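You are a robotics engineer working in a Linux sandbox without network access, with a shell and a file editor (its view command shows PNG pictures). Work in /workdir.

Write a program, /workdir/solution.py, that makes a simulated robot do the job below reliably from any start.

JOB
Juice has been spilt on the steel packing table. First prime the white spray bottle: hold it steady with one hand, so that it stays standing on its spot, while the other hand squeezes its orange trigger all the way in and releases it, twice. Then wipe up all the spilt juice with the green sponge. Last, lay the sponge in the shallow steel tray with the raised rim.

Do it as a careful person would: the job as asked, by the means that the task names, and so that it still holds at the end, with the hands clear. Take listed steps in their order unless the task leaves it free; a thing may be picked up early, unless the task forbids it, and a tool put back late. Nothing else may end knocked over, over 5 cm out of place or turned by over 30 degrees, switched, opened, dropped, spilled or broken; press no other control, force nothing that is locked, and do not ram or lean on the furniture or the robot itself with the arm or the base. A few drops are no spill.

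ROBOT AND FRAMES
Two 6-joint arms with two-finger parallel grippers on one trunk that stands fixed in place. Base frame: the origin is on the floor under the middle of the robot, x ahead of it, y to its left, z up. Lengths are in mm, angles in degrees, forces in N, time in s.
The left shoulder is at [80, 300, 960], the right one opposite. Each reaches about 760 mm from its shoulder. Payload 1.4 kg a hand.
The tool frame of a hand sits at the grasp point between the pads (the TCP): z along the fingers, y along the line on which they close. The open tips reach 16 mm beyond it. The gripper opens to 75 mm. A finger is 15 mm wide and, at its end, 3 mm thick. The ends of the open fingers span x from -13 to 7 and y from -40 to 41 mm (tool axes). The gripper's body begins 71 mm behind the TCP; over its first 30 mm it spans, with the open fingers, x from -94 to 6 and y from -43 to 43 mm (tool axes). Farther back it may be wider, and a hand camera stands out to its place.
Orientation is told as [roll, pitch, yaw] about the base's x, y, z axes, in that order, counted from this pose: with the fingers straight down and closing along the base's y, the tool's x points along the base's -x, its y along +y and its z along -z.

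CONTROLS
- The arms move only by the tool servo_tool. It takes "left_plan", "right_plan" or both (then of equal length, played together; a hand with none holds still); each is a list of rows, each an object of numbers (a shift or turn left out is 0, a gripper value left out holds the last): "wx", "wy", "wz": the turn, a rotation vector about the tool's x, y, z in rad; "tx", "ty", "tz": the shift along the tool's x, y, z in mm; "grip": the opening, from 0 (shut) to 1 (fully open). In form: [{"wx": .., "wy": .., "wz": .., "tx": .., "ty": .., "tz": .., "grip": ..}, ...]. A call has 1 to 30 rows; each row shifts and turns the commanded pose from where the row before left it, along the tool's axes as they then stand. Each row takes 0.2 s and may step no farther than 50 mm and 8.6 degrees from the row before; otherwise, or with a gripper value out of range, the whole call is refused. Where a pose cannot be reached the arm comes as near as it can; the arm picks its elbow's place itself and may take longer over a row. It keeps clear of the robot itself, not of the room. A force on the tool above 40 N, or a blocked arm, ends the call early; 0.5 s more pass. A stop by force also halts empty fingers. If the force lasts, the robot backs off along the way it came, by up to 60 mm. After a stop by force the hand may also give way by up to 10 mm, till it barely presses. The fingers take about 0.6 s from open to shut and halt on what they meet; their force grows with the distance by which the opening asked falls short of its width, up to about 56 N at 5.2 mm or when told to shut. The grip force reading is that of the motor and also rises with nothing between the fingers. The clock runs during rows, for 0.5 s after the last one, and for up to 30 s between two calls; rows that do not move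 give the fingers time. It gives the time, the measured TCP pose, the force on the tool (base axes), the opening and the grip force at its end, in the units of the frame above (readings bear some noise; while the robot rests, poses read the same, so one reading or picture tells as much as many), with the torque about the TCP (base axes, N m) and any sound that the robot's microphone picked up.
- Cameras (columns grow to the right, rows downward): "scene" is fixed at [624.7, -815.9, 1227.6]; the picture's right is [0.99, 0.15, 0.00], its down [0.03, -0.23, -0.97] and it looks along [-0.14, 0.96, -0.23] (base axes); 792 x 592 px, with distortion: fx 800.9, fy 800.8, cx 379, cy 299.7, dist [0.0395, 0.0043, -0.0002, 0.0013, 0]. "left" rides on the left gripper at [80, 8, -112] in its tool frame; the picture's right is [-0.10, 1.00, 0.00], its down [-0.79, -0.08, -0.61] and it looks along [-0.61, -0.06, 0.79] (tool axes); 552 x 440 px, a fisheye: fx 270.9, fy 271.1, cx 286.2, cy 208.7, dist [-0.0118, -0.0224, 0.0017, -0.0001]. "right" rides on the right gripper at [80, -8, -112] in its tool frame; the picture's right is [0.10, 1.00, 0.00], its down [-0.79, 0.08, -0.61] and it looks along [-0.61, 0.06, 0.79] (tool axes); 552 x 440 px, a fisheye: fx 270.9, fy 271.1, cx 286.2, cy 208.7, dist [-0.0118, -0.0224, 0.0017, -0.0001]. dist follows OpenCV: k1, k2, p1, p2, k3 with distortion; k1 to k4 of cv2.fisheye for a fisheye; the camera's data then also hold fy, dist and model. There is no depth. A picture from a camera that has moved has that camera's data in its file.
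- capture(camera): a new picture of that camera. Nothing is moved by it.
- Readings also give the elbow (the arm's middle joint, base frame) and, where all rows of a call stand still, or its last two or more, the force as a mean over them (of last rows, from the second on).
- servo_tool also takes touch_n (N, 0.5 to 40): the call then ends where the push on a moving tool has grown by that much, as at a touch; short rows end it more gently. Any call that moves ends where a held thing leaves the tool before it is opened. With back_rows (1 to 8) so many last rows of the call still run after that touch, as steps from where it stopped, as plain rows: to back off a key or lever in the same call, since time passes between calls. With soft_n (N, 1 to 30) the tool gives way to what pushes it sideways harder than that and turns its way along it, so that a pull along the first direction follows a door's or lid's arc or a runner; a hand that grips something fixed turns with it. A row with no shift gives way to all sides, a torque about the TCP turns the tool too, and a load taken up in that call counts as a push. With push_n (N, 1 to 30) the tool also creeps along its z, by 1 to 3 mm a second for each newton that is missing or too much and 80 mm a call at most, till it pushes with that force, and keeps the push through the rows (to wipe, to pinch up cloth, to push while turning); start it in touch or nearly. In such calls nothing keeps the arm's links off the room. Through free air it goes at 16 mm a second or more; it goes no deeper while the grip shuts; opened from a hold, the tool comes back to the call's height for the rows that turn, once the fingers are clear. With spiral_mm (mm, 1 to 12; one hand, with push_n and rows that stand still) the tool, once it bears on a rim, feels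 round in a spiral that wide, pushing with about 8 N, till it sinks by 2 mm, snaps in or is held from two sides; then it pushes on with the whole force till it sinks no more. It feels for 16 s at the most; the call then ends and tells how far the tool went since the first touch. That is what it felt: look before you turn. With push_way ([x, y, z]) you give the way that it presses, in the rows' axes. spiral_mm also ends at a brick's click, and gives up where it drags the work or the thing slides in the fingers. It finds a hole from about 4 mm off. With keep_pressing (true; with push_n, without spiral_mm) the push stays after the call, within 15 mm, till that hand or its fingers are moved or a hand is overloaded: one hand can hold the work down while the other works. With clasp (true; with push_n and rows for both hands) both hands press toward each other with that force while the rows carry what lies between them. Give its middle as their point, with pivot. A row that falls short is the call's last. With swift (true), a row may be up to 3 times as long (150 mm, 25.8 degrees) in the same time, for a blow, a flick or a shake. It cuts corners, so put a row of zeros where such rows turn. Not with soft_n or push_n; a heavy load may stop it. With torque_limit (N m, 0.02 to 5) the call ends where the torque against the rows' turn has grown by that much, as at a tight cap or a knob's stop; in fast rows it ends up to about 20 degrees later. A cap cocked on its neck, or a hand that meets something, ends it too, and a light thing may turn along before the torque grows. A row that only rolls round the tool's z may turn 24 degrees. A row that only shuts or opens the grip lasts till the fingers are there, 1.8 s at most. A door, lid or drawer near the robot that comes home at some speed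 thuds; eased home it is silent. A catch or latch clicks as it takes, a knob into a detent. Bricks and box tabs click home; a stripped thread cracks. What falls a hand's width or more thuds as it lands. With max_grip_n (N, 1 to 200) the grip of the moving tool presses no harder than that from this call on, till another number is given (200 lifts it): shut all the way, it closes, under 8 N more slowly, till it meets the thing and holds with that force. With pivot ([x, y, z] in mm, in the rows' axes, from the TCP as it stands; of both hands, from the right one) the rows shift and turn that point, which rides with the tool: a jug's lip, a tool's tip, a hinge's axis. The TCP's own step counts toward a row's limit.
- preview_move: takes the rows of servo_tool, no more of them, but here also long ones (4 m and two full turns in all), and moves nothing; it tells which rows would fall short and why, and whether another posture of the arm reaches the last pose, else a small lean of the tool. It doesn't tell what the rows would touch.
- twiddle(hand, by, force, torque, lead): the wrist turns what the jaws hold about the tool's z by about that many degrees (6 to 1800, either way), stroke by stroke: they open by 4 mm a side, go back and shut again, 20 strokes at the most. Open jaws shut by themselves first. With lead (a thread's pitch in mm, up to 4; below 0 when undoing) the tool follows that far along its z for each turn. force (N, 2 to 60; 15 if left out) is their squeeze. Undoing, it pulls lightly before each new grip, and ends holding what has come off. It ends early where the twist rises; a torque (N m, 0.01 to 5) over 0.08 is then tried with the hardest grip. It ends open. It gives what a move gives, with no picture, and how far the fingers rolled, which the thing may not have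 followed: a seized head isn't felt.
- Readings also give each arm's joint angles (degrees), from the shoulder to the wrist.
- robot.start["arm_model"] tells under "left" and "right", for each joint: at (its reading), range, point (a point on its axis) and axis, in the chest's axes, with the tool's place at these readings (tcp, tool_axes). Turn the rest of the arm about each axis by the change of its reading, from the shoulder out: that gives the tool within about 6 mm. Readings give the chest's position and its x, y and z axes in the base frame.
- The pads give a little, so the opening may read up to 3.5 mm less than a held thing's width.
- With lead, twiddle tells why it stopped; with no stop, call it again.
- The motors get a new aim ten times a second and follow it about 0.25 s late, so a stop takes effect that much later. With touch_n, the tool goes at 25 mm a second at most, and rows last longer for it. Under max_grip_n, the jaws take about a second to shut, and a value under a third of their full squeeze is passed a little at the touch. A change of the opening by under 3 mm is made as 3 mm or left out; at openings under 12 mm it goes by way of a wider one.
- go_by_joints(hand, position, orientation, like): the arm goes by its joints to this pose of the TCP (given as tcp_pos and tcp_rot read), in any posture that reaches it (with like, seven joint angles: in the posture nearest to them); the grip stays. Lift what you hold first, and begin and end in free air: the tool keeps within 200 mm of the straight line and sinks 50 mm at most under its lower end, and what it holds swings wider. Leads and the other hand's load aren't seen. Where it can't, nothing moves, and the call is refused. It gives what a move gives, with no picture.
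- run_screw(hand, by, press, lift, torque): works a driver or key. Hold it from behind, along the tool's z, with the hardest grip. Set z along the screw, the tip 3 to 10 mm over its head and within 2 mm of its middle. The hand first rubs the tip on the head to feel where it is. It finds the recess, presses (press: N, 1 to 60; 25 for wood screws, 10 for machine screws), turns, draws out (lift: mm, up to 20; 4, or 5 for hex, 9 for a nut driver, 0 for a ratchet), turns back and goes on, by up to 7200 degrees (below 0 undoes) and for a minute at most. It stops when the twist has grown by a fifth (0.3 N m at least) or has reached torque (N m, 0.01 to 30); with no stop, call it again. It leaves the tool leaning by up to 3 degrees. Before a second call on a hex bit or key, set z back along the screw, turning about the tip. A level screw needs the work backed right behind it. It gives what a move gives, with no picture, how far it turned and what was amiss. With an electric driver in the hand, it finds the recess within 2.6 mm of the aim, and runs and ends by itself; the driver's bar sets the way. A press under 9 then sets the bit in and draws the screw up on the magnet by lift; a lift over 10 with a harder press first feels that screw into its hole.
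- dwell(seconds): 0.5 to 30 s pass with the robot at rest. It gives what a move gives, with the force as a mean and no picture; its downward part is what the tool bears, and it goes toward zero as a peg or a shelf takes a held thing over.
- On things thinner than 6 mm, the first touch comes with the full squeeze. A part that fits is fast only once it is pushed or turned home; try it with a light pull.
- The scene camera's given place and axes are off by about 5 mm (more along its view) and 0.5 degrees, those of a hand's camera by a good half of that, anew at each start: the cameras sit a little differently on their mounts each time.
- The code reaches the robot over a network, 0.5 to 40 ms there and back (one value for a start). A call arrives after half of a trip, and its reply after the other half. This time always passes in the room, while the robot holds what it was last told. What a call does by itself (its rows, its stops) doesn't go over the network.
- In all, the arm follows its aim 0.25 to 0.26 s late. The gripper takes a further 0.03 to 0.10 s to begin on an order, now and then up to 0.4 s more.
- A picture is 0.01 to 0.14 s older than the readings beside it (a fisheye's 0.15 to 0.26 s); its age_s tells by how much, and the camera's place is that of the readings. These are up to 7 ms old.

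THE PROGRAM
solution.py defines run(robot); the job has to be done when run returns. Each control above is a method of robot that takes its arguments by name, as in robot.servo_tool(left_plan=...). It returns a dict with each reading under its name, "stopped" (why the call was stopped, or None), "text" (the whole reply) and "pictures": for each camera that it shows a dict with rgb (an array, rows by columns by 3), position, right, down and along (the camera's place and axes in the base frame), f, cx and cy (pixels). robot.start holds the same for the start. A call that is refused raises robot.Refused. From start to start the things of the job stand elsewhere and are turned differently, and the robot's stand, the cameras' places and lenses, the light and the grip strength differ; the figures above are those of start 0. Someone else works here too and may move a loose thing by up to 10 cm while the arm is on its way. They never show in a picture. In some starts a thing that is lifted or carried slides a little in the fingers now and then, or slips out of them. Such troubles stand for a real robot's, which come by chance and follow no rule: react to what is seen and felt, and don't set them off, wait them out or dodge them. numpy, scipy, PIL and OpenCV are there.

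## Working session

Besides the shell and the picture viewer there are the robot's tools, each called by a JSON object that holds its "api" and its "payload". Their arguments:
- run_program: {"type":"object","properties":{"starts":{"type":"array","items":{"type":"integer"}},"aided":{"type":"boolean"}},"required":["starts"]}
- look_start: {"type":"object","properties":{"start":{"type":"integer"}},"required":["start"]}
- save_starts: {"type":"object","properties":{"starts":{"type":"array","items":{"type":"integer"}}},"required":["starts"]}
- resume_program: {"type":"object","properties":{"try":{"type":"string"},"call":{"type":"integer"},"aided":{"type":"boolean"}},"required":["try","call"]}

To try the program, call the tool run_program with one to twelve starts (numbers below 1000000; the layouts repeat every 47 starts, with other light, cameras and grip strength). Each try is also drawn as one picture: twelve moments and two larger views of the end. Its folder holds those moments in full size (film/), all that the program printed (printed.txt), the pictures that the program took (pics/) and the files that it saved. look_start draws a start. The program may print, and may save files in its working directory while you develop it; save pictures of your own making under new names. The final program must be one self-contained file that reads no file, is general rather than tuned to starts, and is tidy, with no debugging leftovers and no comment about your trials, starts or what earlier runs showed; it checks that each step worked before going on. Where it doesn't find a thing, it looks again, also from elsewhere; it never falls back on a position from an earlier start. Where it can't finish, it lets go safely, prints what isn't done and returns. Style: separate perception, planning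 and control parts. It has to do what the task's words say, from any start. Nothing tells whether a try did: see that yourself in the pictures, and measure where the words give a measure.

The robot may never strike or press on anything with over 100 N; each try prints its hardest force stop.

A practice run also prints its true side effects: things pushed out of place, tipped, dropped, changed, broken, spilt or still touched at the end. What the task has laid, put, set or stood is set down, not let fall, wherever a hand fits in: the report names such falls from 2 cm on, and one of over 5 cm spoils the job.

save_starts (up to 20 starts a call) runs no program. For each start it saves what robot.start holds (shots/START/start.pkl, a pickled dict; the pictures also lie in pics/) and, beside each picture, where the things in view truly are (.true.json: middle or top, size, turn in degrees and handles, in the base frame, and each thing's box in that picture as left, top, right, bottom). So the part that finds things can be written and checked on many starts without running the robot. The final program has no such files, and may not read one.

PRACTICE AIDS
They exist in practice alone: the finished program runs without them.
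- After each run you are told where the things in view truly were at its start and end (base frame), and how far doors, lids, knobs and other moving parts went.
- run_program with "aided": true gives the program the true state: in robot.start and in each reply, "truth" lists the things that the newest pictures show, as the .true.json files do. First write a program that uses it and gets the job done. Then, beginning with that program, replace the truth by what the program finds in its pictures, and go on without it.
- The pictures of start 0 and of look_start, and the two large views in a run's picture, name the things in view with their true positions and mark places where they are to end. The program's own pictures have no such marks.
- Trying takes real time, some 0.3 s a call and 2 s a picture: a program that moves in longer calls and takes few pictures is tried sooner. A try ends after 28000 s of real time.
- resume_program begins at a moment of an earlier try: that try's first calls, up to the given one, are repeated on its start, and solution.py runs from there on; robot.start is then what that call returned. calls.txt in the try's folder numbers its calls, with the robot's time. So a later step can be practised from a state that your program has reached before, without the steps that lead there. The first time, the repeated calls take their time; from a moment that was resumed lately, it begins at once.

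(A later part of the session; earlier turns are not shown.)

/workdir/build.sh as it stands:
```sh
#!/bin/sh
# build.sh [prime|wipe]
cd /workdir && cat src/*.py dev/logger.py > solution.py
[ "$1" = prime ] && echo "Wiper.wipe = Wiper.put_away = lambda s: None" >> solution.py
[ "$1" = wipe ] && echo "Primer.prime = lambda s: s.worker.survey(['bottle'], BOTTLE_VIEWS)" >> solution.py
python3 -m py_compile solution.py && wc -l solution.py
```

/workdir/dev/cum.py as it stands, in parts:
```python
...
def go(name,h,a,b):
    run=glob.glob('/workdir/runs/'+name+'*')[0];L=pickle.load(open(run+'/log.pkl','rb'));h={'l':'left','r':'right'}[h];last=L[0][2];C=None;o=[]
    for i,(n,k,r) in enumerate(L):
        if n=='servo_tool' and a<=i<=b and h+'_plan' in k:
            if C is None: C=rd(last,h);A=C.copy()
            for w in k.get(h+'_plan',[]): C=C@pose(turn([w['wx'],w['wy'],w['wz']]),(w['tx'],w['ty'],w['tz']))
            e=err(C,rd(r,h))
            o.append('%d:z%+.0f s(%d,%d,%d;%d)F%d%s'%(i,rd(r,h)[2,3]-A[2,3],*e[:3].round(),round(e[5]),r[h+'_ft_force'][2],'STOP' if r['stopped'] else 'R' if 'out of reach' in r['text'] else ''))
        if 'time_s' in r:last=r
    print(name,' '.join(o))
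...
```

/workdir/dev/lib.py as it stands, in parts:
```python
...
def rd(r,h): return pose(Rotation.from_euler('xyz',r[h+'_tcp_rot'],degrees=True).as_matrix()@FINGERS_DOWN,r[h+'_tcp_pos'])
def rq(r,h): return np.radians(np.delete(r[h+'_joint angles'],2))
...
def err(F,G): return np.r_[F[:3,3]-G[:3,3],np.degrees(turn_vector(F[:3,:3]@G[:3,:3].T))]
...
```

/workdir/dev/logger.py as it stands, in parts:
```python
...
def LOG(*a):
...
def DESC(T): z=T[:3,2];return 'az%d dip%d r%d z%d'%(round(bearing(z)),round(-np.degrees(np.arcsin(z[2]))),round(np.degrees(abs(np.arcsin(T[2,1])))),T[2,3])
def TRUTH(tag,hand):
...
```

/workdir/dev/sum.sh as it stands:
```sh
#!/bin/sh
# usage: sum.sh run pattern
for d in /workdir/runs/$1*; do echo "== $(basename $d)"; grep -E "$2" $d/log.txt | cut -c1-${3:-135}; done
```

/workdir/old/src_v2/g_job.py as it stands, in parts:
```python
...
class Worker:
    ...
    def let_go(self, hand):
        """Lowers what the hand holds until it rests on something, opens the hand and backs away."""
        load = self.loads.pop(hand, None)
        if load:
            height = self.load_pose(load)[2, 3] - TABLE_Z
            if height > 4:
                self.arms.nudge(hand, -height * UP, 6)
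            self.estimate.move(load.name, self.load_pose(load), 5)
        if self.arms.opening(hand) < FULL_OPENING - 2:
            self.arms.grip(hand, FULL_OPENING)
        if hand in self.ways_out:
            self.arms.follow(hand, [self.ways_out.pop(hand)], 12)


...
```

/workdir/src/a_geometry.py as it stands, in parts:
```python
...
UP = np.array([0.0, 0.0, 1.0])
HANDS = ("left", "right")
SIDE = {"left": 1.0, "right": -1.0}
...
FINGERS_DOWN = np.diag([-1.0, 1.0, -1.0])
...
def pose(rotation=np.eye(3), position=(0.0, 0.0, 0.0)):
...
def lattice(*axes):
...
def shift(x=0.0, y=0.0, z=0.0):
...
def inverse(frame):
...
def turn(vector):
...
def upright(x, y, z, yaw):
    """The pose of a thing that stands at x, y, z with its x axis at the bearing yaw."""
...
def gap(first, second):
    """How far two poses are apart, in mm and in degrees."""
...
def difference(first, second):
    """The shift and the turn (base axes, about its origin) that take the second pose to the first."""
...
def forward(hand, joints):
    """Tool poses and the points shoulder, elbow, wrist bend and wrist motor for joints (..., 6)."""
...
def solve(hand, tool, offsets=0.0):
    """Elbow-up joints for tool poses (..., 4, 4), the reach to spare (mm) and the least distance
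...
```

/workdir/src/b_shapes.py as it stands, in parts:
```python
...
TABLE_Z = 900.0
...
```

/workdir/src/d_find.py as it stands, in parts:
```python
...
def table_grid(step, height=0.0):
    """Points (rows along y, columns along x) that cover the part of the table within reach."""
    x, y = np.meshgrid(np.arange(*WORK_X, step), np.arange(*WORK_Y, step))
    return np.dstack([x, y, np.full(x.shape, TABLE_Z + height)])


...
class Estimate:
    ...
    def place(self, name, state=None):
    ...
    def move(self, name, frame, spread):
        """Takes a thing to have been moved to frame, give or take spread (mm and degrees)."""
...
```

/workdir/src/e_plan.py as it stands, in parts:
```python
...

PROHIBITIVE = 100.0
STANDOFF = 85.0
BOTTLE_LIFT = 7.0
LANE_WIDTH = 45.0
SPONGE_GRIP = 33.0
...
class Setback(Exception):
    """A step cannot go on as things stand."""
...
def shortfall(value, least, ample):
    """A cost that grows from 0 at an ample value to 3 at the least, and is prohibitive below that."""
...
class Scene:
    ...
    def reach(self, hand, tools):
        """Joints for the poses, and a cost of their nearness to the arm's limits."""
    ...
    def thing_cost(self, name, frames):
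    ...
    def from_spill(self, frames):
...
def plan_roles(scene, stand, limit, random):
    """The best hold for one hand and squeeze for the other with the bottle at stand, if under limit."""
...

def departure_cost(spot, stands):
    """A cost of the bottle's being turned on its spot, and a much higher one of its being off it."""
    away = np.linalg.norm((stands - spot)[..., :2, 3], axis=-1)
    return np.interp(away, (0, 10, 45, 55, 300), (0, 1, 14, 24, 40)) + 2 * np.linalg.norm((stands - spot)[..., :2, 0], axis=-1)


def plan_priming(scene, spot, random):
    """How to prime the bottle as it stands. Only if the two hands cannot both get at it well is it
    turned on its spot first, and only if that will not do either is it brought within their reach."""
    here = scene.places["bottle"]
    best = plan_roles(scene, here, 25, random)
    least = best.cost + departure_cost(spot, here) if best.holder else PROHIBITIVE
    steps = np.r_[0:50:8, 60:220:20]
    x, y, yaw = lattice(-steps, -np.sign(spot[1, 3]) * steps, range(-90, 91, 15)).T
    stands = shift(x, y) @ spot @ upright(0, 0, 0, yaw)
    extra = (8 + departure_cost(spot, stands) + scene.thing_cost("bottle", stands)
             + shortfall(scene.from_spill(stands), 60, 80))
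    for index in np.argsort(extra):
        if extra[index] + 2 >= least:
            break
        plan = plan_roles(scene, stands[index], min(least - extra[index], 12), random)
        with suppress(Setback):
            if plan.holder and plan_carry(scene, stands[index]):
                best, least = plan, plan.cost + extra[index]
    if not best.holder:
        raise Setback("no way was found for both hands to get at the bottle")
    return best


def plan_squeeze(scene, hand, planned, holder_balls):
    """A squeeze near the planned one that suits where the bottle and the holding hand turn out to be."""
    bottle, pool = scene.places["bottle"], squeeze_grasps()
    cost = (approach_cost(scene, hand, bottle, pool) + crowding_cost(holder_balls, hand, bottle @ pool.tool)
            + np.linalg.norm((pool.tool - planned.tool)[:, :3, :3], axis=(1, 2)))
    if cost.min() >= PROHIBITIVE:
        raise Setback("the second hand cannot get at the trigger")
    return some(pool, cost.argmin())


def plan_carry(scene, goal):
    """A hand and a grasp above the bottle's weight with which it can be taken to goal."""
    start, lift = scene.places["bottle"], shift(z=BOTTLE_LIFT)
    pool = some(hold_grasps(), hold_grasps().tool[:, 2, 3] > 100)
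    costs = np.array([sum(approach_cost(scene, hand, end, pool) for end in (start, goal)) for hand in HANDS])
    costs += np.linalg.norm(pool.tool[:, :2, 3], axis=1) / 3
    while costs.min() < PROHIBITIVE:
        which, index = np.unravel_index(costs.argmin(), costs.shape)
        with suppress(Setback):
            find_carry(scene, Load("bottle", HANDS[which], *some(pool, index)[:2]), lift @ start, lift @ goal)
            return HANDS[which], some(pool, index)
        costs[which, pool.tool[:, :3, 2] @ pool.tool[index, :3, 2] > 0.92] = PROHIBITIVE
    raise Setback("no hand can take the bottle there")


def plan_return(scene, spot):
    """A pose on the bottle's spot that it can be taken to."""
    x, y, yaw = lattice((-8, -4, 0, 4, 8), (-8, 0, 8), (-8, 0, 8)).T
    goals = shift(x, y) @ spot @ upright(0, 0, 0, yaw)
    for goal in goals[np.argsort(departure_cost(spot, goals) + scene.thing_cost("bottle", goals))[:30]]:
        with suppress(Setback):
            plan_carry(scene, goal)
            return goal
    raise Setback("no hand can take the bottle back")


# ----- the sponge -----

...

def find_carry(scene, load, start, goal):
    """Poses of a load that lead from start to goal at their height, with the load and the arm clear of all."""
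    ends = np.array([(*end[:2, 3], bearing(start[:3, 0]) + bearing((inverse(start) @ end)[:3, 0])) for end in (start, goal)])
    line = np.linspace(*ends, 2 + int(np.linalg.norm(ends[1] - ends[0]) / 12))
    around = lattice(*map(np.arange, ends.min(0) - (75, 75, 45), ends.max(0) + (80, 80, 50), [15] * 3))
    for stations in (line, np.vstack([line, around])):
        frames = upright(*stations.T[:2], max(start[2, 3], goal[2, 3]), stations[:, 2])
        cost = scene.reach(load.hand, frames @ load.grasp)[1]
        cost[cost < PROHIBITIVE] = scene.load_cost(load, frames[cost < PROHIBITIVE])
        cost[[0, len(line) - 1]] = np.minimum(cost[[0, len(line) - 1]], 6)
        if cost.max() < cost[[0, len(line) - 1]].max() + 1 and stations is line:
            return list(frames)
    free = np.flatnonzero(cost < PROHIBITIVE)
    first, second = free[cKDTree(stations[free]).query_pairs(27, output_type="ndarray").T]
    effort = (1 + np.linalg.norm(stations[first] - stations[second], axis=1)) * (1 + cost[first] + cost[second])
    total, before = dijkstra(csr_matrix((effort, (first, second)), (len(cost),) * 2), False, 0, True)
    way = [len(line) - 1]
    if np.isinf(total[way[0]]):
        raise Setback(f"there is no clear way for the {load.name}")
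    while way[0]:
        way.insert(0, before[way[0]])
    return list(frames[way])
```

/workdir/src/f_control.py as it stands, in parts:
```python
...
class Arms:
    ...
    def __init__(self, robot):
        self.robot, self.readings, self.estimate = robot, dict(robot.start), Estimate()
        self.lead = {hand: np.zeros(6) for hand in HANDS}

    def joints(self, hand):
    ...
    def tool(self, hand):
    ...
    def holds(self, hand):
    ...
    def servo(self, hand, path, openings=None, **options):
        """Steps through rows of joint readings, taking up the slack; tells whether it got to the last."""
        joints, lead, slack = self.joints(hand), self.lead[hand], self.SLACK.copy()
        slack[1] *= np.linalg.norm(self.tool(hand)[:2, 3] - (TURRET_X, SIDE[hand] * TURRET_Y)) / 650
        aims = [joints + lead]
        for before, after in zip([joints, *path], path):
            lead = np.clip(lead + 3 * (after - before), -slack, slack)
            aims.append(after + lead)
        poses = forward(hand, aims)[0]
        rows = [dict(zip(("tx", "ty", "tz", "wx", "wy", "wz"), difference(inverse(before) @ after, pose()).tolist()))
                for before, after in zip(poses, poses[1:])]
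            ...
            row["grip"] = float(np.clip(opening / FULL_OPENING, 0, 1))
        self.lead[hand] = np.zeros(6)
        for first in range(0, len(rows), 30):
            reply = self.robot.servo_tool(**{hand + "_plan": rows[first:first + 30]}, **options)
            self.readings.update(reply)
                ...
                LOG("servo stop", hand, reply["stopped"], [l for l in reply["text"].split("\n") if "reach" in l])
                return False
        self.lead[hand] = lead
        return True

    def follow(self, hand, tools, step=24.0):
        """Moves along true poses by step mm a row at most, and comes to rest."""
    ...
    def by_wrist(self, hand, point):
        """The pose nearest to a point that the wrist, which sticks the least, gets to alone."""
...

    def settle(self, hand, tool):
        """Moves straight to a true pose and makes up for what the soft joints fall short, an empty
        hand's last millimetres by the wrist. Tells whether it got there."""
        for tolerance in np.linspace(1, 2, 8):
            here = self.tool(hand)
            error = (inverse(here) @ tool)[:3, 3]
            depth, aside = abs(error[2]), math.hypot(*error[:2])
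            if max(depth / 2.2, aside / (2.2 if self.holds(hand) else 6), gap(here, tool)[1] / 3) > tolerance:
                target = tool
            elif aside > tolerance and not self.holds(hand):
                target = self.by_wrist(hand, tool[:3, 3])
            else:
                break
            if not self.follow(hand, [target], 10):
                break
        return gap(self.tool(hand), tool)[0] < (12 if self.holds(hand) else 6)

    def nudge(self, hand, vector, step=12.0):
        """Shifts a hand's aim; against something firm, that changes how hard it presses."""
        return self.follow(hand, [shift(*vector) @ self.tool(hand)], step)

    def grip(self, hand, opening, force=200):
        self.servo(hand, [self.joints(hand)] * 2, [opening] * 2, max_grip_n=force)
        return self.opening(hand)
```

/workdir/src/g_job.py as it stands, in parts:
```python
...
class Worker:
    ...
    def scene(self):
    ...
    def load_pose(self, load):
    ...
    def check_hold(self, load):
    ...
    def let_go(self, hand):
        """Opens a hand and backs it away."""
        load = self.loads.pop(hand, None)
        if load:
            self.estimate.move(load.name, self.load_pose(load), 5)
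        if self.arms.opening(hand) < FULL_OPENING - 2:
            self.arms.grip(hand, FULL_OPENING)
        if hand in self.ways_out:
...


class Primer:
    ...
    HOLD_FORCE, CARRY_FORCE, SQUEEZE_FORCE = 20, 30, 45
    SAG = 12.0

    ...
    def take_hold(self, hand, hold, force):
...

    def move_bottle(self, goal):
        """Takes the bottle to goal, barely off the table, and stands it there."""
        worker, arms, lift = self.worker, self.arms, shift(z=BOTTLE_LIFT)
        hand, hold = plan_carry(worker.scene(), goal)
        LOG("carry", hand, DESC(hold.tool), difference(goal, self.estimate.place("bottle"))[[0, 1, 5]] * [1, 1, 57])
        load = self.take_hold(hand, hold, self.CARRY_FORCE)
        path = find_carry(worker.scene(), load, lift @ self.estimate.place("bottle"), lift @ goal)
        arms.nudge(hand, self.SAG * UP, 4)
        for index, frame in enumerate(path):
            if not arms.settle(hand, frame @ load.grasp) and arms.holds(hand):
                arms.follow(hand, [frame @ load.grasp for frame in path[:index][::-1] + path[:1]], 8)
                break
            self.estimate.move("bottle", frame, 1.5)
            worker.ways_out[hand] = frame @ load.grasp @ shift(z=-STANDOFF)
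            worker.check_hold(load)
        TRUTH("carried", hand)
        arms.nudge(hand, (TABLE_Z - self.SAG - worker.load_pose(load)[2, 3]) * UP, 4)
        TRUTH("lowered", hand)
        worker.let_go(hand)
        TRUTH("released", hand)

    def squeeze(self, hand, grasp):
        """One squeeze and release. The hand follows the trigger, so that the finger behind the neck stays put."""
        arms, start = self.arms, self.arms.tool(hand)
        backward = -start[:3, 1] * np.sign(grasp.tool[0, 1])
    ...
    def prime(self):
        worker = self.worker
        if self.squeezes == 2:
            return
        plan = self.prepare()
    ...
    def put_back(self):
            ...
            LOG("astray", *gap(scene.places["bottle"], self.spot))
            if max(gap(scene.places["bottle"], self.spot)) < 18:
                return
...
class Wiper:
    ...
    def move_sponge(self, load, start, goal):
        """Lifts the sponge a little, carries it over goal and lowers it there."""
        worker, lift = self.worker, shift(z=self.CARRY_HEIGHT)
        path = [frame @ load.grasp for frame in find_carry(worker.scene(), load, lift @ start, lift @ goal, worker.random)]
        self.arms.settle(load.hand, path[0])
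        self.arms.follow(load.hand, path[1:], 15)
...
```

```bash
cd /workdir && python3 - <<'E'
p='src/f_control.py';s=open(p).read()
s=s.replace('''        self.lead = {hand: np.zeros(6) for hand in HANDS}
''','''        self.lead, self.strain = ({hand: np.zeros(6) for hand in HANDS} for _ in range(2))
''')
s=s.replace('''        self.lead[hand] = np.zeros(6)
        for first''','''        for first''')
s=s.replace('''                return False
        self.lead[hand] = lead
''','''                self.lead[hand], self.strain[hand] = np.zeros((2, 6))
                return False
        self.lead[hand] = lead
        self.strain[hand] += path[-1] - self.joints(hand)
''')
a=s.index('    def settle(');b=s.index('    def nudge(')
s=s[:a]+'''    def settle(self, hand, tool):
        """Moves straight to a true pose and makes up for what the soft joints fall short, an empty
        hand's last millimetres by the wrist. Tells whether it got there."""
        laden, made_up = self.holds(hand), 0.0
        self.strain[hand] *= laden
        for tolerance in np.linspace(1, 2, 8):
            here = self.tool(hand)
            error = (inverse(here) @ tool)[:3, 3]
            depth, aside = abs(error[2]), math.hypot(*error[:2])
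            if max(depth / 2.2, aside / (3 if laden else 6), gap(here, tool)[1] / 3) > tolerance:
                target = tool
            elif aside > tolerance and not laden:
                target = self.by_wrist(hand, tool[:3, 3])
            else:
                break
            moved = self.follow(hand, [target], 10)
            made_up += gap(self.tool(hand), tool)[0]
            if not moved or made_up > 50:
                break
        if laden:
            return gap(self.tool(hand), tool)[0] < 12
        if gap(self.tool(hand), tool)[0] > 6:
            self.relax(hand)
            return False
        self.strain[hand] *= 0
        return True

    def relax(self, hand, down=0.0):
        """Takes back what the aim has run ahead of a hand that is laden or blocked, and lowers it by down."""
        self.follow(hand, [shift(z=-down) @ self.estimate.tool(hand, self.joints(hand) - self.strain[hand])], 6)

'''+s[b:]
open(p,'w').write(s)

p='src/g_job.py';s=open(p).read()
s=s.replace('''        """Opens a hand and backs it away."""''','''        """Lowers what the hand holds until it rests on something, opens the hand and backs away."""''')
s=s.replace('''            self.estimate.move(load.name, self.load_pose(load), 5)
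''','''            self.arms.relax(hand, self.load_pose(load)[2, 3] - TABLE_Z)
            TRUTH("lowered " + load.name, hand)
            self.estimate.move(load.name, self.load_pose(load), 5)
            self.arms.grip(hand, load.opening + 10)
''')
a=s.index('    def move_bottle(');b=s.index('    def squeeze(')
s=s[:a]+'''    def move_bottle(self, goal):
        """Turns the standing bottle to goal or, if that is elsewhere, takes it there barely off the table."""
        worker, arms = self.worker, self.arms
        hand, hold = plan_carry(worker.scene(), goal)
        LOG("carry", hand, DESC(hold.tool), difference(goal, self.estimate.place("bottle"))[[0, 1, 5]] * [1, 1, 57])
        lift = carry_height(self.estimate.place("bottle"), goal)
        load = self.take_hold(hand, hold, self.CARRY_FORCE)
        start = self.estimate.place("bottle")
        goal = goal if lift else pose(goal[:3, :3], start[:3, 3])
        path = find_carry(worker.scene(), load, start, goal, lift)
        arms.nudge(hand, (self.SAG if lift else self.SAG / 3) * UP, 6)
        for frame in path:
            higher = np.clip(worker.load_pose(load)[2, 3] - frame[2, 3], 0, 12)
            arrived = arms.settle(hand, shift(z=higher) @ frame @ load.grasp)
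            self.estimate.move("bottle", worker.load_pose(load), 1.5)
            worker.ways_out[hand] = self.estimate.place("bottle") @ load.grasp @ shift(z=-STANDOFF)
            TRUTH("carried", hand) if lift else 0
            worker.check_hold(load)
            if not arrived:
                break
        worker.let_go(hand)
        TRUTH("released", hand)

'''+s[b:]
s=s.replace("SAG = 12.0","SAG = 36.0")
s=s.replace('''        worker, lift = self.worker, shift(z=self.CARRY_HEIGHT)
        path = [frame @ load.grasp for frame in find_carry(worker.scene(), load, lift @ start, lift @ goal, worker.random)]
''','''        worker = self.worker
        path = [frame @ load.grasp for frame in find_carry(worker.scene(), load, start, goal, self.CARRY_HEIGHT)]
''')
open(p,'w').write(s)

p='src/e_plan.py';s=open(p).read()
s=s.replace('BOTTLE_LIFT = 7.0\n','')
s=s.replace('''def find_carry(scene, load, start, goal):
    """Poses of a load that lead from start to goal at their height, with the load and the arm clear of all."""''','''def find_carry(scene, load, start, goal, height):
    """Poses of a load that lead from start to goal at a height above the table, clear of all."""''')
s=s.replace("max(start[2, 3], goal[2, 3])","TABLE_Z + height")
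s=s.replace('''def plan_carry(scene, goal):''','''def carry_height(start, goal):
    return 15.0 if gap(start, goal)[0] > 4 else 0.0


def plan_carry(scene, goal):''')
s=s.replace('''    start, lift = scene.places["bottle"], shift(z=BOTTLE_LIFT)
''','''    start = scene.places["bottle"]
''').replace("lift @ start, lift @ goal)","start, goal, carry_height(start, goal))")
a=s.index('def departure_cost(');b=s.index('def plan_squeeze(')
s=s[:a]+'''def departure_cost(spot, stands):
    """A cost of the bottle's being turned on its spot, and a much higher one of its being off it."""
    turned, _, _, away = np.moveaxis(np.linalg.norm(stands - spot, axis=-2), -1, 0)
    return 2 * turned + np.interp(away, (0, 10, 45, 55, 300), (0, 1, 14, 24, 40))


def other_stands(scene, spot, x, y, yaws):
    """Poses of the bottle round its spot and where it now stands, with their costs, the cheapest first."""
    here = scene.places["bottle"]
    places = np.vstack([here[:3, 3], spot[:3, 3] + lattice(x, y, (0,))])
    stands = pose((spot @ upright(0, 0, 0, yaws))[:, None, :3, :3], places).reshape(-1, 4, 4)
    cost = (departure_cost(spot, stands) + [carry_height(here, stand) / 5 for stand in stands]
            + scene.thing_cost("bottle", stands) + shortfall(scene.from_spill(stands), 45, 60))
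    return [(cost[index], stands[index]) for index in np.argsort(cost) if cost[index] < PROHIBITIVE]


def plan_priming(scene, spot, random):
    """How to prime the bottle as it stands. Only if the two hands cannot both get at it well is it
    turned on its spot first, and only if that will not do either is it brought within their reach."""
    here = scene.places["bottle"]
    best = plan_roles(scene, here, 25, random)
    least = best.cost + departure_cost(spot, here) - HANDLING if best.holder else PROHIBITIVE
    nearer = -np.r_[0:50:8, 60:220:20]
    for cost, stand in other_stands(scene, spot, nearer, np.sign(spot[1, 3]) * nearer, range(-90, 91, 15)):
        if cost + 2 >= least:
            break
        plan = plan_roles(scene, stand, min(least - cost, 12), random)
        with suppress(Setback):
            if plan.holder and plan_carry(scene, stand):
                best, least = plan, plan.cost + cost
    if not best.holder:
        raise Setback("no way was found for both hands to get at the bottle")
    return best


'''+s[b:]
s=s.replace("PROHIBITIVE = 100.0\n","PROHIBITIVE, HANDLING = 100.0, 8.0\n")
a=s.index('def plan_return(');b=s.index('# ----- the sponge')
s=s[:a]+'''def plan_return(scene, spot):
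    """A pose on the bottle's spot that it can be taken to."""
    for _, stand in other_stands(scene, spot, (-8, 0, 8), (-8, 0, 8), (-8, 0, 8)):
        with suppress(Setback):
            if max(gap(stand, spot)) < ON_SPOT - 4 and plan_carry(scene, stand):
                return stand
    raise Setback("no hand can take the bottle back")


'''+s[b:]
s=s.replace("STANDOFF = 85.0\n","STANDOFF = 85.0\nON_SPOT = 20.0\n")
open(p,'w').write(s)
p='src/g_job.py';s=open(p).read()
s=s.replace("self.spot)) < 18:","self.spot)) < ON_SPOT:")
open(p,'w').write(s)
E
./build.sh prime
```

```text
1881 solution.py
```

{"api": "run_program", "payload": {"starts": [144,154,142,135], "aided": true}}

```text
start 144: the program ran to its end; ended at 287 s after 196 calls; force stops 0; side effects: none; picture: runs/015_start144/film.png
truly, at the start (base frame, mm): spray bottle middle [651.0, 142.0, 1035.0], turned -140.0 degrees; third spray bottle trigger middle [679.0, 165.0, 1125.0], turned to -0.0 degrees (shut 0.0, open 20.0); sponge middle [430.0, 130.0, 915.0]; shallow steel tray middle [529.0, -197.0, 911.0], turned -1.0 degrees; label scale print button middle [562.0, -488.0, 919.0], slid to -0.0 (shut 0.0, open 3.0); label scale tare button middle [562.0, -522.0, 919.0], slid to -0.0 (shut 0.0, open 3.0); label scale middle [672.0, -430.0, 909.0], turned -90.0 degrees; label scale pan middle [696.0, -430.0, 929.0], slid to 0.2 (shut 0.0, open 9.0); bag sealer bar middle [713.0, 23.0, 1019.0], turned to 22.0 degrees (shut 0.0, open 22.0); rye loaf middle [505.0, -700.0, 937.0], turned 20.0 degrees
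truly, at the end (base frame, mm): spray bottle middle [646.0, 131.0, 1035.0], turned -140.0 degrees; third spray bottle trigger middle [674.0, 154.0, 1125.0], turned to -0.0 degrees (shut 0.0, open 20.0); sponge middle [430.0, 130.0, 915.0]; shallow steel tray middle [529.0, -197.0, 911.0], turned -1.0 degrees; bag sealer bar middle [713.0, 23.0, 1019.0], turned to 22.0 degrees (shut 0.0, open 22.0)
truly, parts that move: third spray bottle trigger turns from 0 (shut) to 20 (open) degrees: -0 at the start, -0 to 20 on the way, -0 at the end; label scale print button slides from 0 (shut) to 3 (open) mm: -0 at the start, -0 to -0 on the way, -0 at the end; label scale tare button slides from 0 (shut) to 3 (open) mm: -0 at the start, -0 to -0 on the way, -0 at the end; label scale pan slides from 0 (shut) to 9 (open) mm: 0.2 at the start, 0.2 to 0.2 on the way, 0.2 at the end; bag sealer bar turns from 0 (shut) to 22 (open) degrees: 22 at the start, 22 to 22 on the way, 22 at the end; stopcock turns from 90 (shut) to 0 (open) degrees: 0 at the start, 0 to 0 on the way, 0 at the end
priming the bottle: the bottle has moved
Done.
cpu 82.2 calls 197

start 154: the program ran to its end; ended at 241 s after 169 calls; force stops 0; side effects: none; picture: runs/015_start154/film.png
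truly, at the start (base frame, mm): spray bottle middle [667.0, 178.0, 1035.0], turned -84.0 degrees; third spray bottle trigger middle [663.0, 215.0, 1125.0], turned to -0.0 degrees (shut 0.0, open 20.0); sponge middle [530.0, 130.0, 915.0]; shallow steel tray middle [680.0, -205.0, 911.0], turned 3.0 degrees; label scale print button middle [662.0, -488.0, 919.0], slid to -0.0 (shut 0.0, open 3.0); label scale tare button middle [662.0, -522.0, 919.0], slid to -0.0 (shut 0.0, open 3.0); label scale middle [772.0, -430.0, 909.0], turned -90.0 degrees; label scale pan middle [796.0, -430.0, 929.0], slid to 0.2 (shut 0.0, open 9.0)
truly, at the end (base frame, mm): spray bottle middle [671.0, 183.0, 1035.0], turned -88.0 degrees; third spray bottle trigger middle [669.0, 219.0, 1125.0], turned to -0.0 degrees (shut 0.0, open 20.0); sponge middle [530.0, 130.0, 915.0]; shallow steel tray middle [680.0, -205.0, 911.0], turned 3.0 degrees
truly, parts that move: third spray bottle trigger turns from 0 (shut) to 20 (open) degrees: -0 at the start, -0 to 20 on the way, -0 at the end; label scale print button slides from 0 (shut) to 3 (open) mm: -0 at the start, -0 to -0 on the way, -0 at the end; label scale tare button slides from 0 (shut) to 3 (open) mm: -0 at the start, -0 to -0 on the way, -0 at the end; label scale pan slides from 0 (shut) to 9 (open) mm: 0.2 at the start, 0.2 to 0.2 on the way, 0.2 at the end; bag sealer bar turns from 0 (shut) to 22 (open) degrees: 22 at the start, 22 to 22 on the way, 22 at the end; stopcock turns from 90 (shut) to 0 (open) degrees: 0 at the start, 0 to 0 on the way, 0 at the end
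Done.
cpu 62.7 calls 170

start 142: the program ran to its end; ended at 211 s after 95 calls; force stops 0; side effects: none; picture: runs/015_start142/film.png
truly, at the start (base frame, mm): spray bottle middle [821.0, 216.0, 1035.0], turned -172.0 degrees; third spray bottle trigger middle [858.0, 222.0, 1125.0], turned to -0.0 degrees (shut 0.0, open 20.0); sponge middle [480.0, 130.0, 915.0]; shallow steel tray middle [549.0, -190.0, 911.0], turned 176.0 degrees; label scale print button middle [606.0, -488.0, 919.0], slid to -0.0 (shut 0.0, open 3.0); label scale tare button middle [606.0, -522.0, 919.0], slid to -0.0 (shut 0.0, open 3.0); label scale middle [716.0, -430.0, 909.0], turned -90.0 degrees
truly, at the end (base frame, mm): spray bottle middle [813.0, 217.0, 1035.0], turned 179.0 degrees; third spray bottle trigger middle [850.0, 216.0, 1125.0], turned to -0.0 degrees (shut 0.0, open 20.0); sponge middle [480.0, 130.0, 915.0]; shallow steel tray middle [549.0, -190.0, 911.0], turned 176.0 degrees; bag sealer bar middle [763.0, 23.0, 1019.0], turned to 22.0 degrees (shut 0.0, open 22.0); stopcock middle [1023.0, 320.0, 1140.0], turned to 0.0 degrees (shut 90.0, open 0.0); label scale print button middle [606.0, -488.0, 919.0], slid to -0.0 (shut 0.0, open 3.0); rye loaf middle [950.0, 90.0, 1537.0], turned 42.0 degrees; label scale tare button middle [606.0, -522.0, 919.0], slid to -0.0 (shut 0.0, open 3.0)
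truly, parts that move: third spray bottle trigger turns from 0 (shut) to 20 (open) degrees: -0 at the start, -0 to -0 on the way, -0 at the end; label scale print button slides from 0 (shut) to 3 (open) mm: -0 at the start, -0 to -0 on the way, -0 at the end; label scale tare button slides from 0 (shut) to 3 (open) mm: -0 at the start, -0 to -0 on the way, -0 at the end; bag sealer bar turns from 0 (shut) to 22 (open) degrees: 22 at the start, 22 to 22 on the way, 22 at the end; stopcock turns from 90 (shut) to 0 (open) degrees: 0 at the start, 0 to 0 on the way, 0 at the end
priming the bottle: the left hand was stopped on its way
priming the bottle: the left hand was stopped on its way
priming the bottle: the left hand was stopped on its way
priming the bottle: the left hand was stopped on its way
priming the bottle: the left hand was stopped on its way
priming the bottle: the left hand was stopped on its way
Not done: priming the bottle, leaving the bottle on its spot, wiping up the juice, laying the sponge in the tray
cpu 102.0 calls 96

start 135: the program ran to its end; ended at 280 s after 215 calls; force stops 0; side effects: none; picture: runs/015_start135/film.png
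truly, at the start (base frame, mm): spray bottle middle [712.0, 262.0, 1035.0], turned -27.0 degrees; third spray bottle trigger middle [679.0, 279.0, 1125.0], turned to -0.0 degrees (shut 0.0, open 20.0); sponge middle [480.0, 180.0, 915.0]; shallow steel tray middle [569.0, -125.0, 911.0], turned 171.0 degrees; label scale print button middle [542.0, -438.0, 919.0], slid to -0.0 (shut 0.0, open 3.0); label scale tare button middle [542.0, -472.0, 919.0], slid to -0.0 (shut 0.0, open 3.0); label scale middle [652.0, -380.0, 909.0], turned -90.0 degrees; label scale pan middle [676.0, -380.0, 929.0], slid to 0.2 (shut 0.0, open 9.0); rye loaf middle [485.0, -650.0, 937.0], turned 20.0 degrees
truly, at the end (base frame, mm): spray bottle middle [696.0, 251.0, 1035.0], turned -36.0 degrees; third spray bottle trigger middle [667.0, 272.0, 1125.0], turned to -0.0 degrees (shut 0.0, open 20.0); sponge middle [480.0, 180.0, 915.0]; shallow steel tray middle [569.0, -125.0, 911.0], turned 171.0 degrees
truly, parts that move: third spray bottle trigger turns from 0 (shut) to 20 (open) degrees: -0 at the start, -0 to 20 on the way, -0 at the end; label scale print button slides from 0 (shut) to 3 (open) mm: -0 at the start, -0 to -0 on the way, -0 at the end; label scale tare button slides from 0 (shut) to 3 (open) mm: -0 at the start, -0 to -0 on the way, -0 at the end; label scale pan slides from 0 (shut) to 9 (open) mm: 0.2 at the start, 0.2 to 0.2 on the way, 0.2 at the end; bag sealer bar turns from 0 (shut) to 22 (open) degrees: 22 at the start, 22 to 22 on the way, 22 at the end; stopcock turns from 90 (shut) to 0 (open) degrees: 0 at the start, 0 to 0 on the way, 0 at the end
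Done.
cpu 72.6 calls 216
```

```bash
cd /workdir && dev/sum.sh 015 "SETBACK|plan|carry|TRUTH (car|low|rel)|astray" 90 | sed 's/ trig.*//; s/TRUTH //' | awk '!/SETBACK.*stopped on/'; grep "servo stop" runs/015_start142/log.txt | cut -c1-330 | head -4
```

```text
== 015_start135
10 22s plan 2.57 left az-180 dip24 r0 z258 | az-97 dip-16 r0 z202
10 22s carry left az-180 dip-12 r0 z181 [-100.  -60.    0.]
36 71s carried [ 712.  260. 1040.] yaw -27.0 tilt 1 foot 904.0
40 74s carried [ 700.  253. 1036.] yaw -27.0 tilt 1 foot 900.0
43 76s carried [ 692.  250. 1038.] yaw -27.0 tilt 1 foot 903.0
45 78s carried [ 684.  244. 1038.] yaw -27.0 tilt 1 foot 902.0
47 79s carried [ 673.  238. 1038.] yaw -27.0 tilt 1 foot 902.0
49 80s carried [ 664.  231. 1037.] yaw -27.0 tilt 1 foot 901.0
51 81s carried [ 655.  228. 1038.] yaw -27.0 tilt 1 foot 902.0
53 82s carried [ 644.  219. 1038.] yaw -27.0 tilt 1 foot 902.0
55 83s carried [ 636.  213. 1037.] yaw -27.0 tilt 1 foot 901.0
57 84s carried [ 625.  206. 1038.] yaw -27.0 tilt 1 foot 902.0
61 87s carried [ 616.  200. 1045.] yaw -27.0 tilt 1 foot 909.0
63 92s lowered bottle [ 618.  197. 1035.] yaw -28.0 tilt 1 foot 899.0
67 97s released [ 618.  200. 1035.] yaw -27.0 tilt 0 foot 900.0
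71 103s plan 2.88 left az-180 dip24 r0 z258 | az-97 dip-16 r0 z202
137 190s lowered bottle [ 618.  200. 1035.] yaw -27.0 tilt 0 foot 900.0
144 200s astray 106.7 0.84
144 200s carry left az-180 dip-12 r0 z181 [80.9 59.1 -7.1]
179 246s carried [ 618.  200. 1039.] yaw -28.0 tilt 1 foot 903.0
181 247s carried [ 628.  203. 1045.] yaw -29.0 tilt 2 foot 907.0
183 248s carried [ 638.  212. 1048.] yaw -30.0 tilt 3 foot 911.0
185 249s carried [ 646.  217. 1051.] yaw -30.0 tilt 2 foot 914.0
187 250s carried [ 655.  224. 1052.] yaw -32.0 tilt 2 foot 915.0
190 252s carried [ 667.  230. 1051.] yaw -32.0 tilt 2 foot 914.0
192 254s carried [ 674.  239. 1052.] yaw -33.0 tilt 2 foot 915.0
197 258s carried [ 682.  243. 1054.] yaw -34.0 tilt 2 foot 917.0
202 262s carried [ 691.  252. 1057.] yaw -35.0 tilt 2 foot 920.0
205 264s carried [ 703.  256. 1058.] yaw -36.0 tilt 2 foot 922.0
207 268s lowered bottle [ 705.  259. 1036.] yaw -36.0 tilt 5 foot 899.0
211 272s released [ 696.  251. 1035.] yaw -36.0 tilt 0 foot 900.0
215 280s astray 16.59 9.68
== 015_start142
10 22s plan 2.44 right az0 dip0 r0 z135 | az-97 dip-16 r0 z202
10 22s carry left az-10 dip-12 r0 z253 [-140.   -48.    29.8]
40 70s carried [ 827.  215. 1035.] yaw 178.0 tilt 0 foot 900.0
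47 76s carried [ 820.  216. 1043.] yaw 179.0 tilt 0 foot 907.0
49 78s carried [ 816.  216. 1036.] yaw 179.0 tilt 1 foot 899.0
51 79s lowered bottle [ 816.  216. 1036.] yaw 179.0 tilt 1 foot 899.0
55 82s released [ 813.  217. 1035.] yaw 179.0 tilt 0 foot 900.0
59 87s plan 2.53 right az0 dip0 r0 z135 | az-97 dip-16 r0 z202
59 87s carry left az0 dip-12 r0 z253 [-134.6  -51.5   41.9]
69 120s plan 2.4 right az0 dip0 r0 z135 | az-97 dip-16 r0 z202
69 120s carry left az0 dip-12 r0 z253 [-133.7  -50.5   39.3]
75 140s plan 2.4 right az0 dip0 r0 z135 | az-97 dip-16 r0 z202
75 140s carry left az0 dip-12 r0 z253 [-133.8  -49.5   39.1]
81 160s plan 2.43 right az0 dip0 r0 z135 | az-97 dip-16 r0 z202
81 160s carry left az0 dip-12 r0 z253 [-133.6  -49.2   39. ]
87 176s plan 2.45 right az0 dip0 r0 z135 | az-97 dip-16 r0 z202
87 176s carry left az0 dip-12 r0 z253 [-133.7  -49.2   39.1]
93 196s plan 2.46 right az0 dip0 r0 z135 | az-97 dip-16 r0 z202
93 196s carry left az0 dip-12 r0 z253 [-133.7  -49.4   39.2]
== 015_start144
10 22s plan 4.57 right az0 dip0 r0 z135 | az-90 dip0 r12 z204
10 22s carry left az-30 dip12 r0 z184 [ 0.   0.  14.9]
41 72s lowered bottle [ 654.  138. 1036.] yaw -133.0 tilt 1 foot 899.0
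45 76s released [ 653.  134. 1035.] yaw -135.0 tilt 0 foot 900.0
49 83s plan 4.31 right az0 dip0 r0 z135 | az-90 dip0 r12 z204
49 83s carry left az-30 dip12 r0 z184 [-2.8 -1.4  8.9]
74 121s SETBACK priming the bottle the bottle has moved
80 131s plan 4.52 right az0 dip0 r0 z135 | az-90 dip0 r12 z204
80 131s carry left az-30 dip12 r0 z184 [ 0.   0.  24.5]
116 183s lowered bottle [ 648.  128. 1035.] yaw -138.0 tilt 1 foot 900.0
120 188s released [ 646.  129. 1035.] yaw -138.0 tilt 0 foot 900.0
124 194s plan 5.46 right az0 dip12 r0 z106 | az-90 dip-8 r12 z204
189 276s lowered bottle [ 646.  131. 1035.] yaw -140.0 tilt 0 foot 900.0
196 286s astray 13.48 0.18
== 015_start154
10 21s plan 2.39 right az0 dip0 r0 z135 | az-97 dip-8 r0 z198
10 21s carry left az-80 dip12 r0 z166 [  0.    0.  -44.8]
42 74s lowered bottle [ 671.  181. 1035.] yaw -129.0 tilt 0 foot 900.0
46 78s released [ 671.  181. 1035.] yaw -129.0 tilt 0 foot 900.0
50 84s plan 2.94 right az0 dip0 r0 z135 | az-97 dip-8 r0 z198
118 168s lowered bottle [ 671.  182. 1035.] yaw -130.0 tilt 0 foot 900.0
125 180s astray 6.79 46.21
125 180s carry left az-80 dip12 r0 z166 [ 0.  0. 46.]
161 230s lowered bottle [ 671.  183. 1035.] yaw -88.0 tilt 0 foot 900.0
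165 235s released [ 671.  183. 1035.] yaw -88.0 tilt 0 foot 900.0
169 241s astray 8.52 7.28
48 78s servo stop left stopped in row 4 (left hand): the arm was blocked; the commanded pose is now the measured one []
54 82s servo stop left None ['left hand out of reach, approached as far as the arm can: row 1 (row 1: joint 3 at its end (1 is at the shoulder); short by 11.0 mm and 0.0 degrees)']
56 83s servo stop left None ['left hand out of reach, approached as far as the arm can: row 1 (row 1: joint 3 at its end (1 is at the shoulder); short by 11.0 mm and 0.0 degrees)']
61 104s servo stop left None ['left hand out of reach, approached as far as the arm can: row 1 (row 1: joint 3 at its end (1 is at the shoulder); short by 20.0 mm and 3.0 degrees)']
```

```bash
cd /workdir/dev && python3 pos.py 015_start142 l 30 70; grep "servo stop" ../runs/015_start142/log.txt | sed 's/left hand out of reach, approached as far as the arm can//; s/(1 is at the shoulder)//' | cut -c1-150 | head -12; python3 - <<'E'
import pickle
L=pickle.load(open('/workdir/runs/015_start142/log.pkl','rb'));print(L[54][2]['text'][:900])
E
```

```text
30 ask [ 0  2 -5] [ 796  216 1154] [ 7.6 62.2 26.  -9.4 94.9 -0.8] sp 3 F [ 8 -2  2] 75.0 0.0 
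32 ask [0 0 0] [ 796  216 1152] [ 7.7 62.4 25.8 -9.2 95.  -0.8] sp 2 F [-4  0 -1] 36.9 0.0 
33 ask [0 0 0] [ 797  218 1148] [  7.6  62.3  27.  -10.5  95.6  -0.8] sp 3 F [-10   1   0] 24.0 29.5 
35 ask [-10   1  31] [ 792  219 1150] [ 7.6 62.7 22.1 -2.2 95.6 -0.4] sp 1 F [ 2 -1 -2] 24.0 29.6 
36 ask [ 3  0 13] [ 793  219 1150] [ 7.6 65.1 17.   0.6 95.6 -0.5] sp 0 F [-1  0 -1] 24.0 30.1 
37 ask [ 2  0 12] [ 797  218 1150] [ 7.6 66.6 15.9 -1.6 95.4 -0.7] sp 0 F [-3  0 -1] 24.0 30.6 
38 ask [-1  1 12] [ 796  218 1151] [ 7.6 66.7 15.7 -1.6 95.4 -0.8] sp 0 F [-1  0 -1] 24.0 29.8 
39 ask [-1  1 12] [ 798  219 1152] [ 7.6 68.5 12.9 -1.7 95.5 -0.9] sp 0 F [ 0 -1 -4] 24.0 30.2 
41 ask [-13  -5  27] [ 794  215 1153] [ 8.  72.6  3.8  3.8 96.2 -1. ] sp 2 F [ 4  0 -4] 24.0 30.0 
42 ask [-5  4 12] [ 794  217 1154] [ 7.9 72.5  3.7  3.8 96.1 -1.1] sp 2 F [ 2  0 -6] 24.0 29.6 
43 ask [-5  0 10] [ 794  217 1154] [ 7.9 72.5  3.7  3.9 96.  -1. ] sp 2 F [ 0 -1 -8] 24.0 29.9 
44 ask [-5  0 10] [ 791  217 1156] [ 7.9 71.7  3.6  5.7 96.  -0.9] sp 2 F [-1  0 -9] 24.0 29.4 
45 ask [-2  0  7] [ 791  217 1156] [ 7.9 71.7  3.6  5.7 96.1 -0.9] sp 2 F [ -1   0 -11] 24.0 30.1 
46 ask [-2  0  7] [ 792  216 1162] [ 8.  71.8  3.7  4.2 96.1 -0.9] sp 2 F [ -1   0 -10] 24.0 29.9 
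48 ask [-17  16   3] [ 791  216 1150] [ 8.  71.6  3.9  7.  96.1 -0.8] sp 2 F [0 0 0] 24.0 29.3 STOP
50 ask [-1  0  7] [ 791  216 1150] [ 8.  71.9  3.4  7.2 96.2 -0.8] sp 2 F [ 8 -2  5] 24.0 29.9 
52 ask [0 0 0] [ 791  216 1157] [ 8.  71.8  3.5  5.5 96.2 -0.8] sp 2 F [ 4 -1  1] 33.9 0.0 
53 ask [0 0 0] [ 791  216 1159] [ 8.  71.9  3.3  5.2 96.2 -0.8] sp 2 F [ 7 -1  4] 75.0 0.1 
54 ask [-97   2 -27] [ 791  216 1159] [ 8.  71.9  3.3  5.2 96.2 -0.8] sp 2 F [ 7 -2  3] 75.0 0.0 
56 ask [-437    8   -6] [ 784  214 1167] [ 8.1 70.1  3.2  8.9 95.9 -0.7] sp 2 F [-2  1 -5] 75.0 0.1 
61 ask [-76  13 -24] [ 783  215 1168] [ 8.1 69.9  3.3  8.8 95.9 -0.7] sp 2 F [ 2 -1 -2] 75.0 0.1 
62 ask [-433    5  -16] [ 765  206 1195] [ 9.  66.1  2.9 14.4 96.1 -0.2] sp 2 F [13 -1  7] 75.0 0.0 
66 ask [-395  138  -19] [ 725  274 1209] [ 1.2 58.2  2.9 33.3 84.  -8. ] sp 2 F [-2  0 -5] 75.0 0.0 
48 78s servo stop left stopped in row 4 (left hand): the arm was blocked; the commanded pose is now the measured one []
54 82s servo stop left None [': row 1 (row 1: joint 3 at its end ; short by 11.0 mm and 0.0 degrees)']
56 83s servo stop left None [': row 1 (row 1: joint 3 at its end ; short by 11.0 mm and 0.0 degrees)']
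61 104s servo stop left None [': row 1 (row 1: joint 3 at its end ; short by 20.0 mm and 3.0 degrees)']
62 105s servo stop left None [': row 2 (row 2: joint 3 at its end ; short by 20.0 mm and 2.0 degrees)']
66 118s servo stop left None [': row 4 (row 4: joint 3 at its end ; short by 13.0 mm and 2.0 degrees)']
71 136s servo stop left None [': row 1 (row 1: joint 3 at its end ; short by 13.0 mm and 3.0 degrees)']
72 137s servo stop left None [': row 2 (row 2: joint 3 at its end ; short by 25.0 mm and 2.0 degrees)']
77 156s servo stop left None [': row 1 (row 1: joint 3 at its end ; short by 7.0 mm and 2.0 degrees)']
78 156s servo stop left None [': row 1 (row 1: joint 3 at its end ; short by 10.0 mm and 0.0 degrees)']
83 172s servo stop left None [': row 1 (row 1: joint 3 at its end ; short by 9.0 mm and 2.0 degrees)']
84 173s servo stop left None [': row 2 (row 2: joint 3 at its end ; short by 23.0 mm and 2.0 degrees)']
time_s: 82.4
left_tcp_pos: [791.3, 215.7, 1159.0]
left_tcp_rot: [-178.5, -80.5, 176.7]
left_ft_force: [7.3, -1.5, 3.3]
left_wrist_torque: [0.0, 0.03, -0.01]
left_width: 75.0
left_finger_force: 0.0
left_joint angles: [8.0, 71.9, 0.0, 3.3, 5.2, 96.2, -0.8]
left_elbow: [328.1, 262.0, 1042.0]
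left hand out of reach, approached as far as the arm can: row 1 (row 1: joint 3 at its end (1 is at the shoulder); short by 11.0 mm and 0.0 degrees)
right_tcp_pos: [325.1, -344.5, 1146.3]
right_tcp_rot: [0.0, -28.9, -1.7]
right_ft_force: [0.0, 0.0, -0.9]
right_wrist_torque: [0.01, 0.02, -0.04]
right_width: 75.0
right_finger_force: 0.0
right_joint angles: [-11.0, -5.8, 0.0, 71.5, 85.7, 85.6, -8.1]
right_elbow: [53.9, -299.0, 1223.0]
left joints allow a turn about the tool's z of: [80.0, -10.0]
chest position: [-0.1, 0.2, 959.8]
chest axes: [[1.0, 0.0, 0.0], [0.0, 1.0, 0.0], [0.0, 0.0, 1.0]]
stops so far:
```

```bash
cd /workdir/dev && cat > cmd.py <<'E'
from lib import *
R={k:[] for k in ('nom','meas','reset')}
for run in sorted(glob.glob('/workdir/runs/01[2345]*')):
    L=pickle.load(open(run+'/log.pkl','rb'))
    if run[-1] in '047':print(run[-8:],L[0][2]['left_tcp_pos'],L[0][2]['left_tcp_rot'],L[0][2]['right_tcp_pos'],L[0][2]['chest position'])
    for h in HANDS:
        C={'nom':pose(FINGERS_DOWN,(310,SIDE[h]*300,900)),'meas':rd(L[0][2],h)}
        for i,(n,k,r) in enumerate(L):
            if n=='servo_tool' and h+'_plan' in k:
                if 'out of reach' in r['text']:break
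                if r['stopped']: C={'reset':rd(r,h)};continue
                for key in C:
                    for w in k[h+'_plan']: C[key]=C[key]@pose(turn([w['wx'],w['wy'],w['wz']]),(w['tx'],w['ty'],w['tz']))
                    if r[h+'_width']>74:R[key].append(np.r_[np.hypot(*(rd(r,h)[:2,3]-[60,SIDE[h]*300])),err(C[key],rd(r,h))[:3],np.degrees(solve(h,C[key])[0]-rq(r,h)),gap(forward(h,rq(r,h))[0],rd(r,h))[0]])
for k,A in R.items():
    A=np.array(A)
    for lo,hi in((0,420),(420,600),(600,700)):
        B=A[(A[:,0]>lo)&(A[:,0]<hi)];print(k,lo,len(B),np.median(B[:,1:],0),np.subtract(*np.percentile(B[:,1:],(84,16),0))/2)
E
python3 cmd.py
```

```text
2_start0 [306.8, 300.8, 884.9] [0.3, -0.4, -0.3] [306.8, -301.6, 884.1] [-0.0, 0.1, 959.8]
_start10 [304.6, 298.2, 884.1] [-0.3, 0.1, -0.5] [305.2, -302.7, 883.9] [-0.1, -0.1, 960.1]
start144 [398.3, 301.7, 885.9] [-0.6, -0.4, 0.1] [305.9, -299.7, 884.5] [-0.1, -0.0, 960.2]
start147 [399.6, 300.0, 885.9] [0.4, -0.7, -0.5] [305.8, -299.9, 884.3] [-0.0, -0.1, 960.0]
start150 [397.4, 299.8, 886.2] [0.4, -0.2, -0.5] [397.3, -300.9, 885.4] [-0.2, -0.1, 960.0]
start154 [397.1, 300.4, 885.5] [-0.5, 0.0, 0.0] [393.6, -300.5, 885.2] [0.1, 0.2, 960.1]
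start160 [396.3, 300.6, 885.8] [-0.5, 0.1, -0.1] [397.3, -300.2, 884.5] [-0.1, 0.0, 960.0]
start144 [398.3, 301.7, 885.9] [-0.6, -0.4, 0.1] [305.9, -299.7, 884.5] [-0.1, -0.0, 960.2]
start150 [397.4, 299.8, 886.2] [0.4, -0.2, -0.5] [397.3, -300.9, 885.4] [-0.2, -0.1, 960.0]
start154 [397.1, 300.4, 885.5] [-0.5, 0.0, 0.0] [393.6, -300.5, 885.2] [0.1, 0.2, 960.1]
start144 [398.3, 301.7, 885.9] [-0.6, -0.4, 0.1] [305.9, -299.7, 884.5] [-0.1, -0.0, 960.2]
start154 [397.1, 300.4, 885.5] [-0.5, 0.0, 0.0] [393.6, -300.5, 885.2] [0.1, 0.2, 960.1]
nom 0 242 [-85.2   0.5  15.8   0.5 -11.3  -2.2   5.6   0.7   0.5   0.4] [46.2  2.8  3.3 10.   8.3  7.4  4.6  9.4  4.5  0.1]
nom 420 381 [-84.6  -0.4  11.2   0.1 -16.7  18.5   0.3   0.7   0.2   0.5] [47.2  3.8  4.7  3.4 10.5 14.9  4.5  2.7  1.7  0.2]
nom 600 330 [-80.9   0.4  10.9   0.1 -13.   17.9  -0.7   0.4  -0.1   0.5] [46.8  3.5  5.5  2.6 10.6 16.4  6.   2.4  0.8  0.2]
meas 0 242 [ 0.   0.3  0.8  0.1 -0.2 -0.2  0.1  0.1 -0.   0.4] [1.3 1.5 2.9 0.4 0.6 0.8 0.7 0.4 0.3 0.1]
meas 420 381 [ 1.4 -0.6 -1.9  0.1  0.5 -0.3 -0.   0.1  0.   0.5] [2.  2.  3.9 0.2 0.4 0.5 0.6 0.4 0.3 0.2]
meas 600 330 [ 1.5  0.  -3.1  0.1  0.6 -0.4 -0.   0.  -0.1  0.5] [1.7 2.3 4.9 0.2 0.6 0.5 0.6 0.4 0.3 0.2]
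reset 0 89 [-1.4 -0.2  0.2 -0.1 -0.2  0.1  0.1 -0.1 -0.1  0.4] [2.5 1.4 2.9 0.4 0.5 0.7 0.7 0.5 0.4 0.2]
reset 420 204 [ 0.6  0.  -0.9  0.   0.3 -0.1 -0.2 -0.1  0.   0.5] [2.7 1.6 5.1 0.2 0.7 0.7 0.6 0.5 0.4 0.2]
reset 600 86 [ 0.6 -1.4 -1.1  0.1  0.3 -0.2 -0.2 -0.2  0.1  0.5] [2.5 2.6 6.2 0.2 0.7 0.7 0.7 0.9 0.4 0.2]
```

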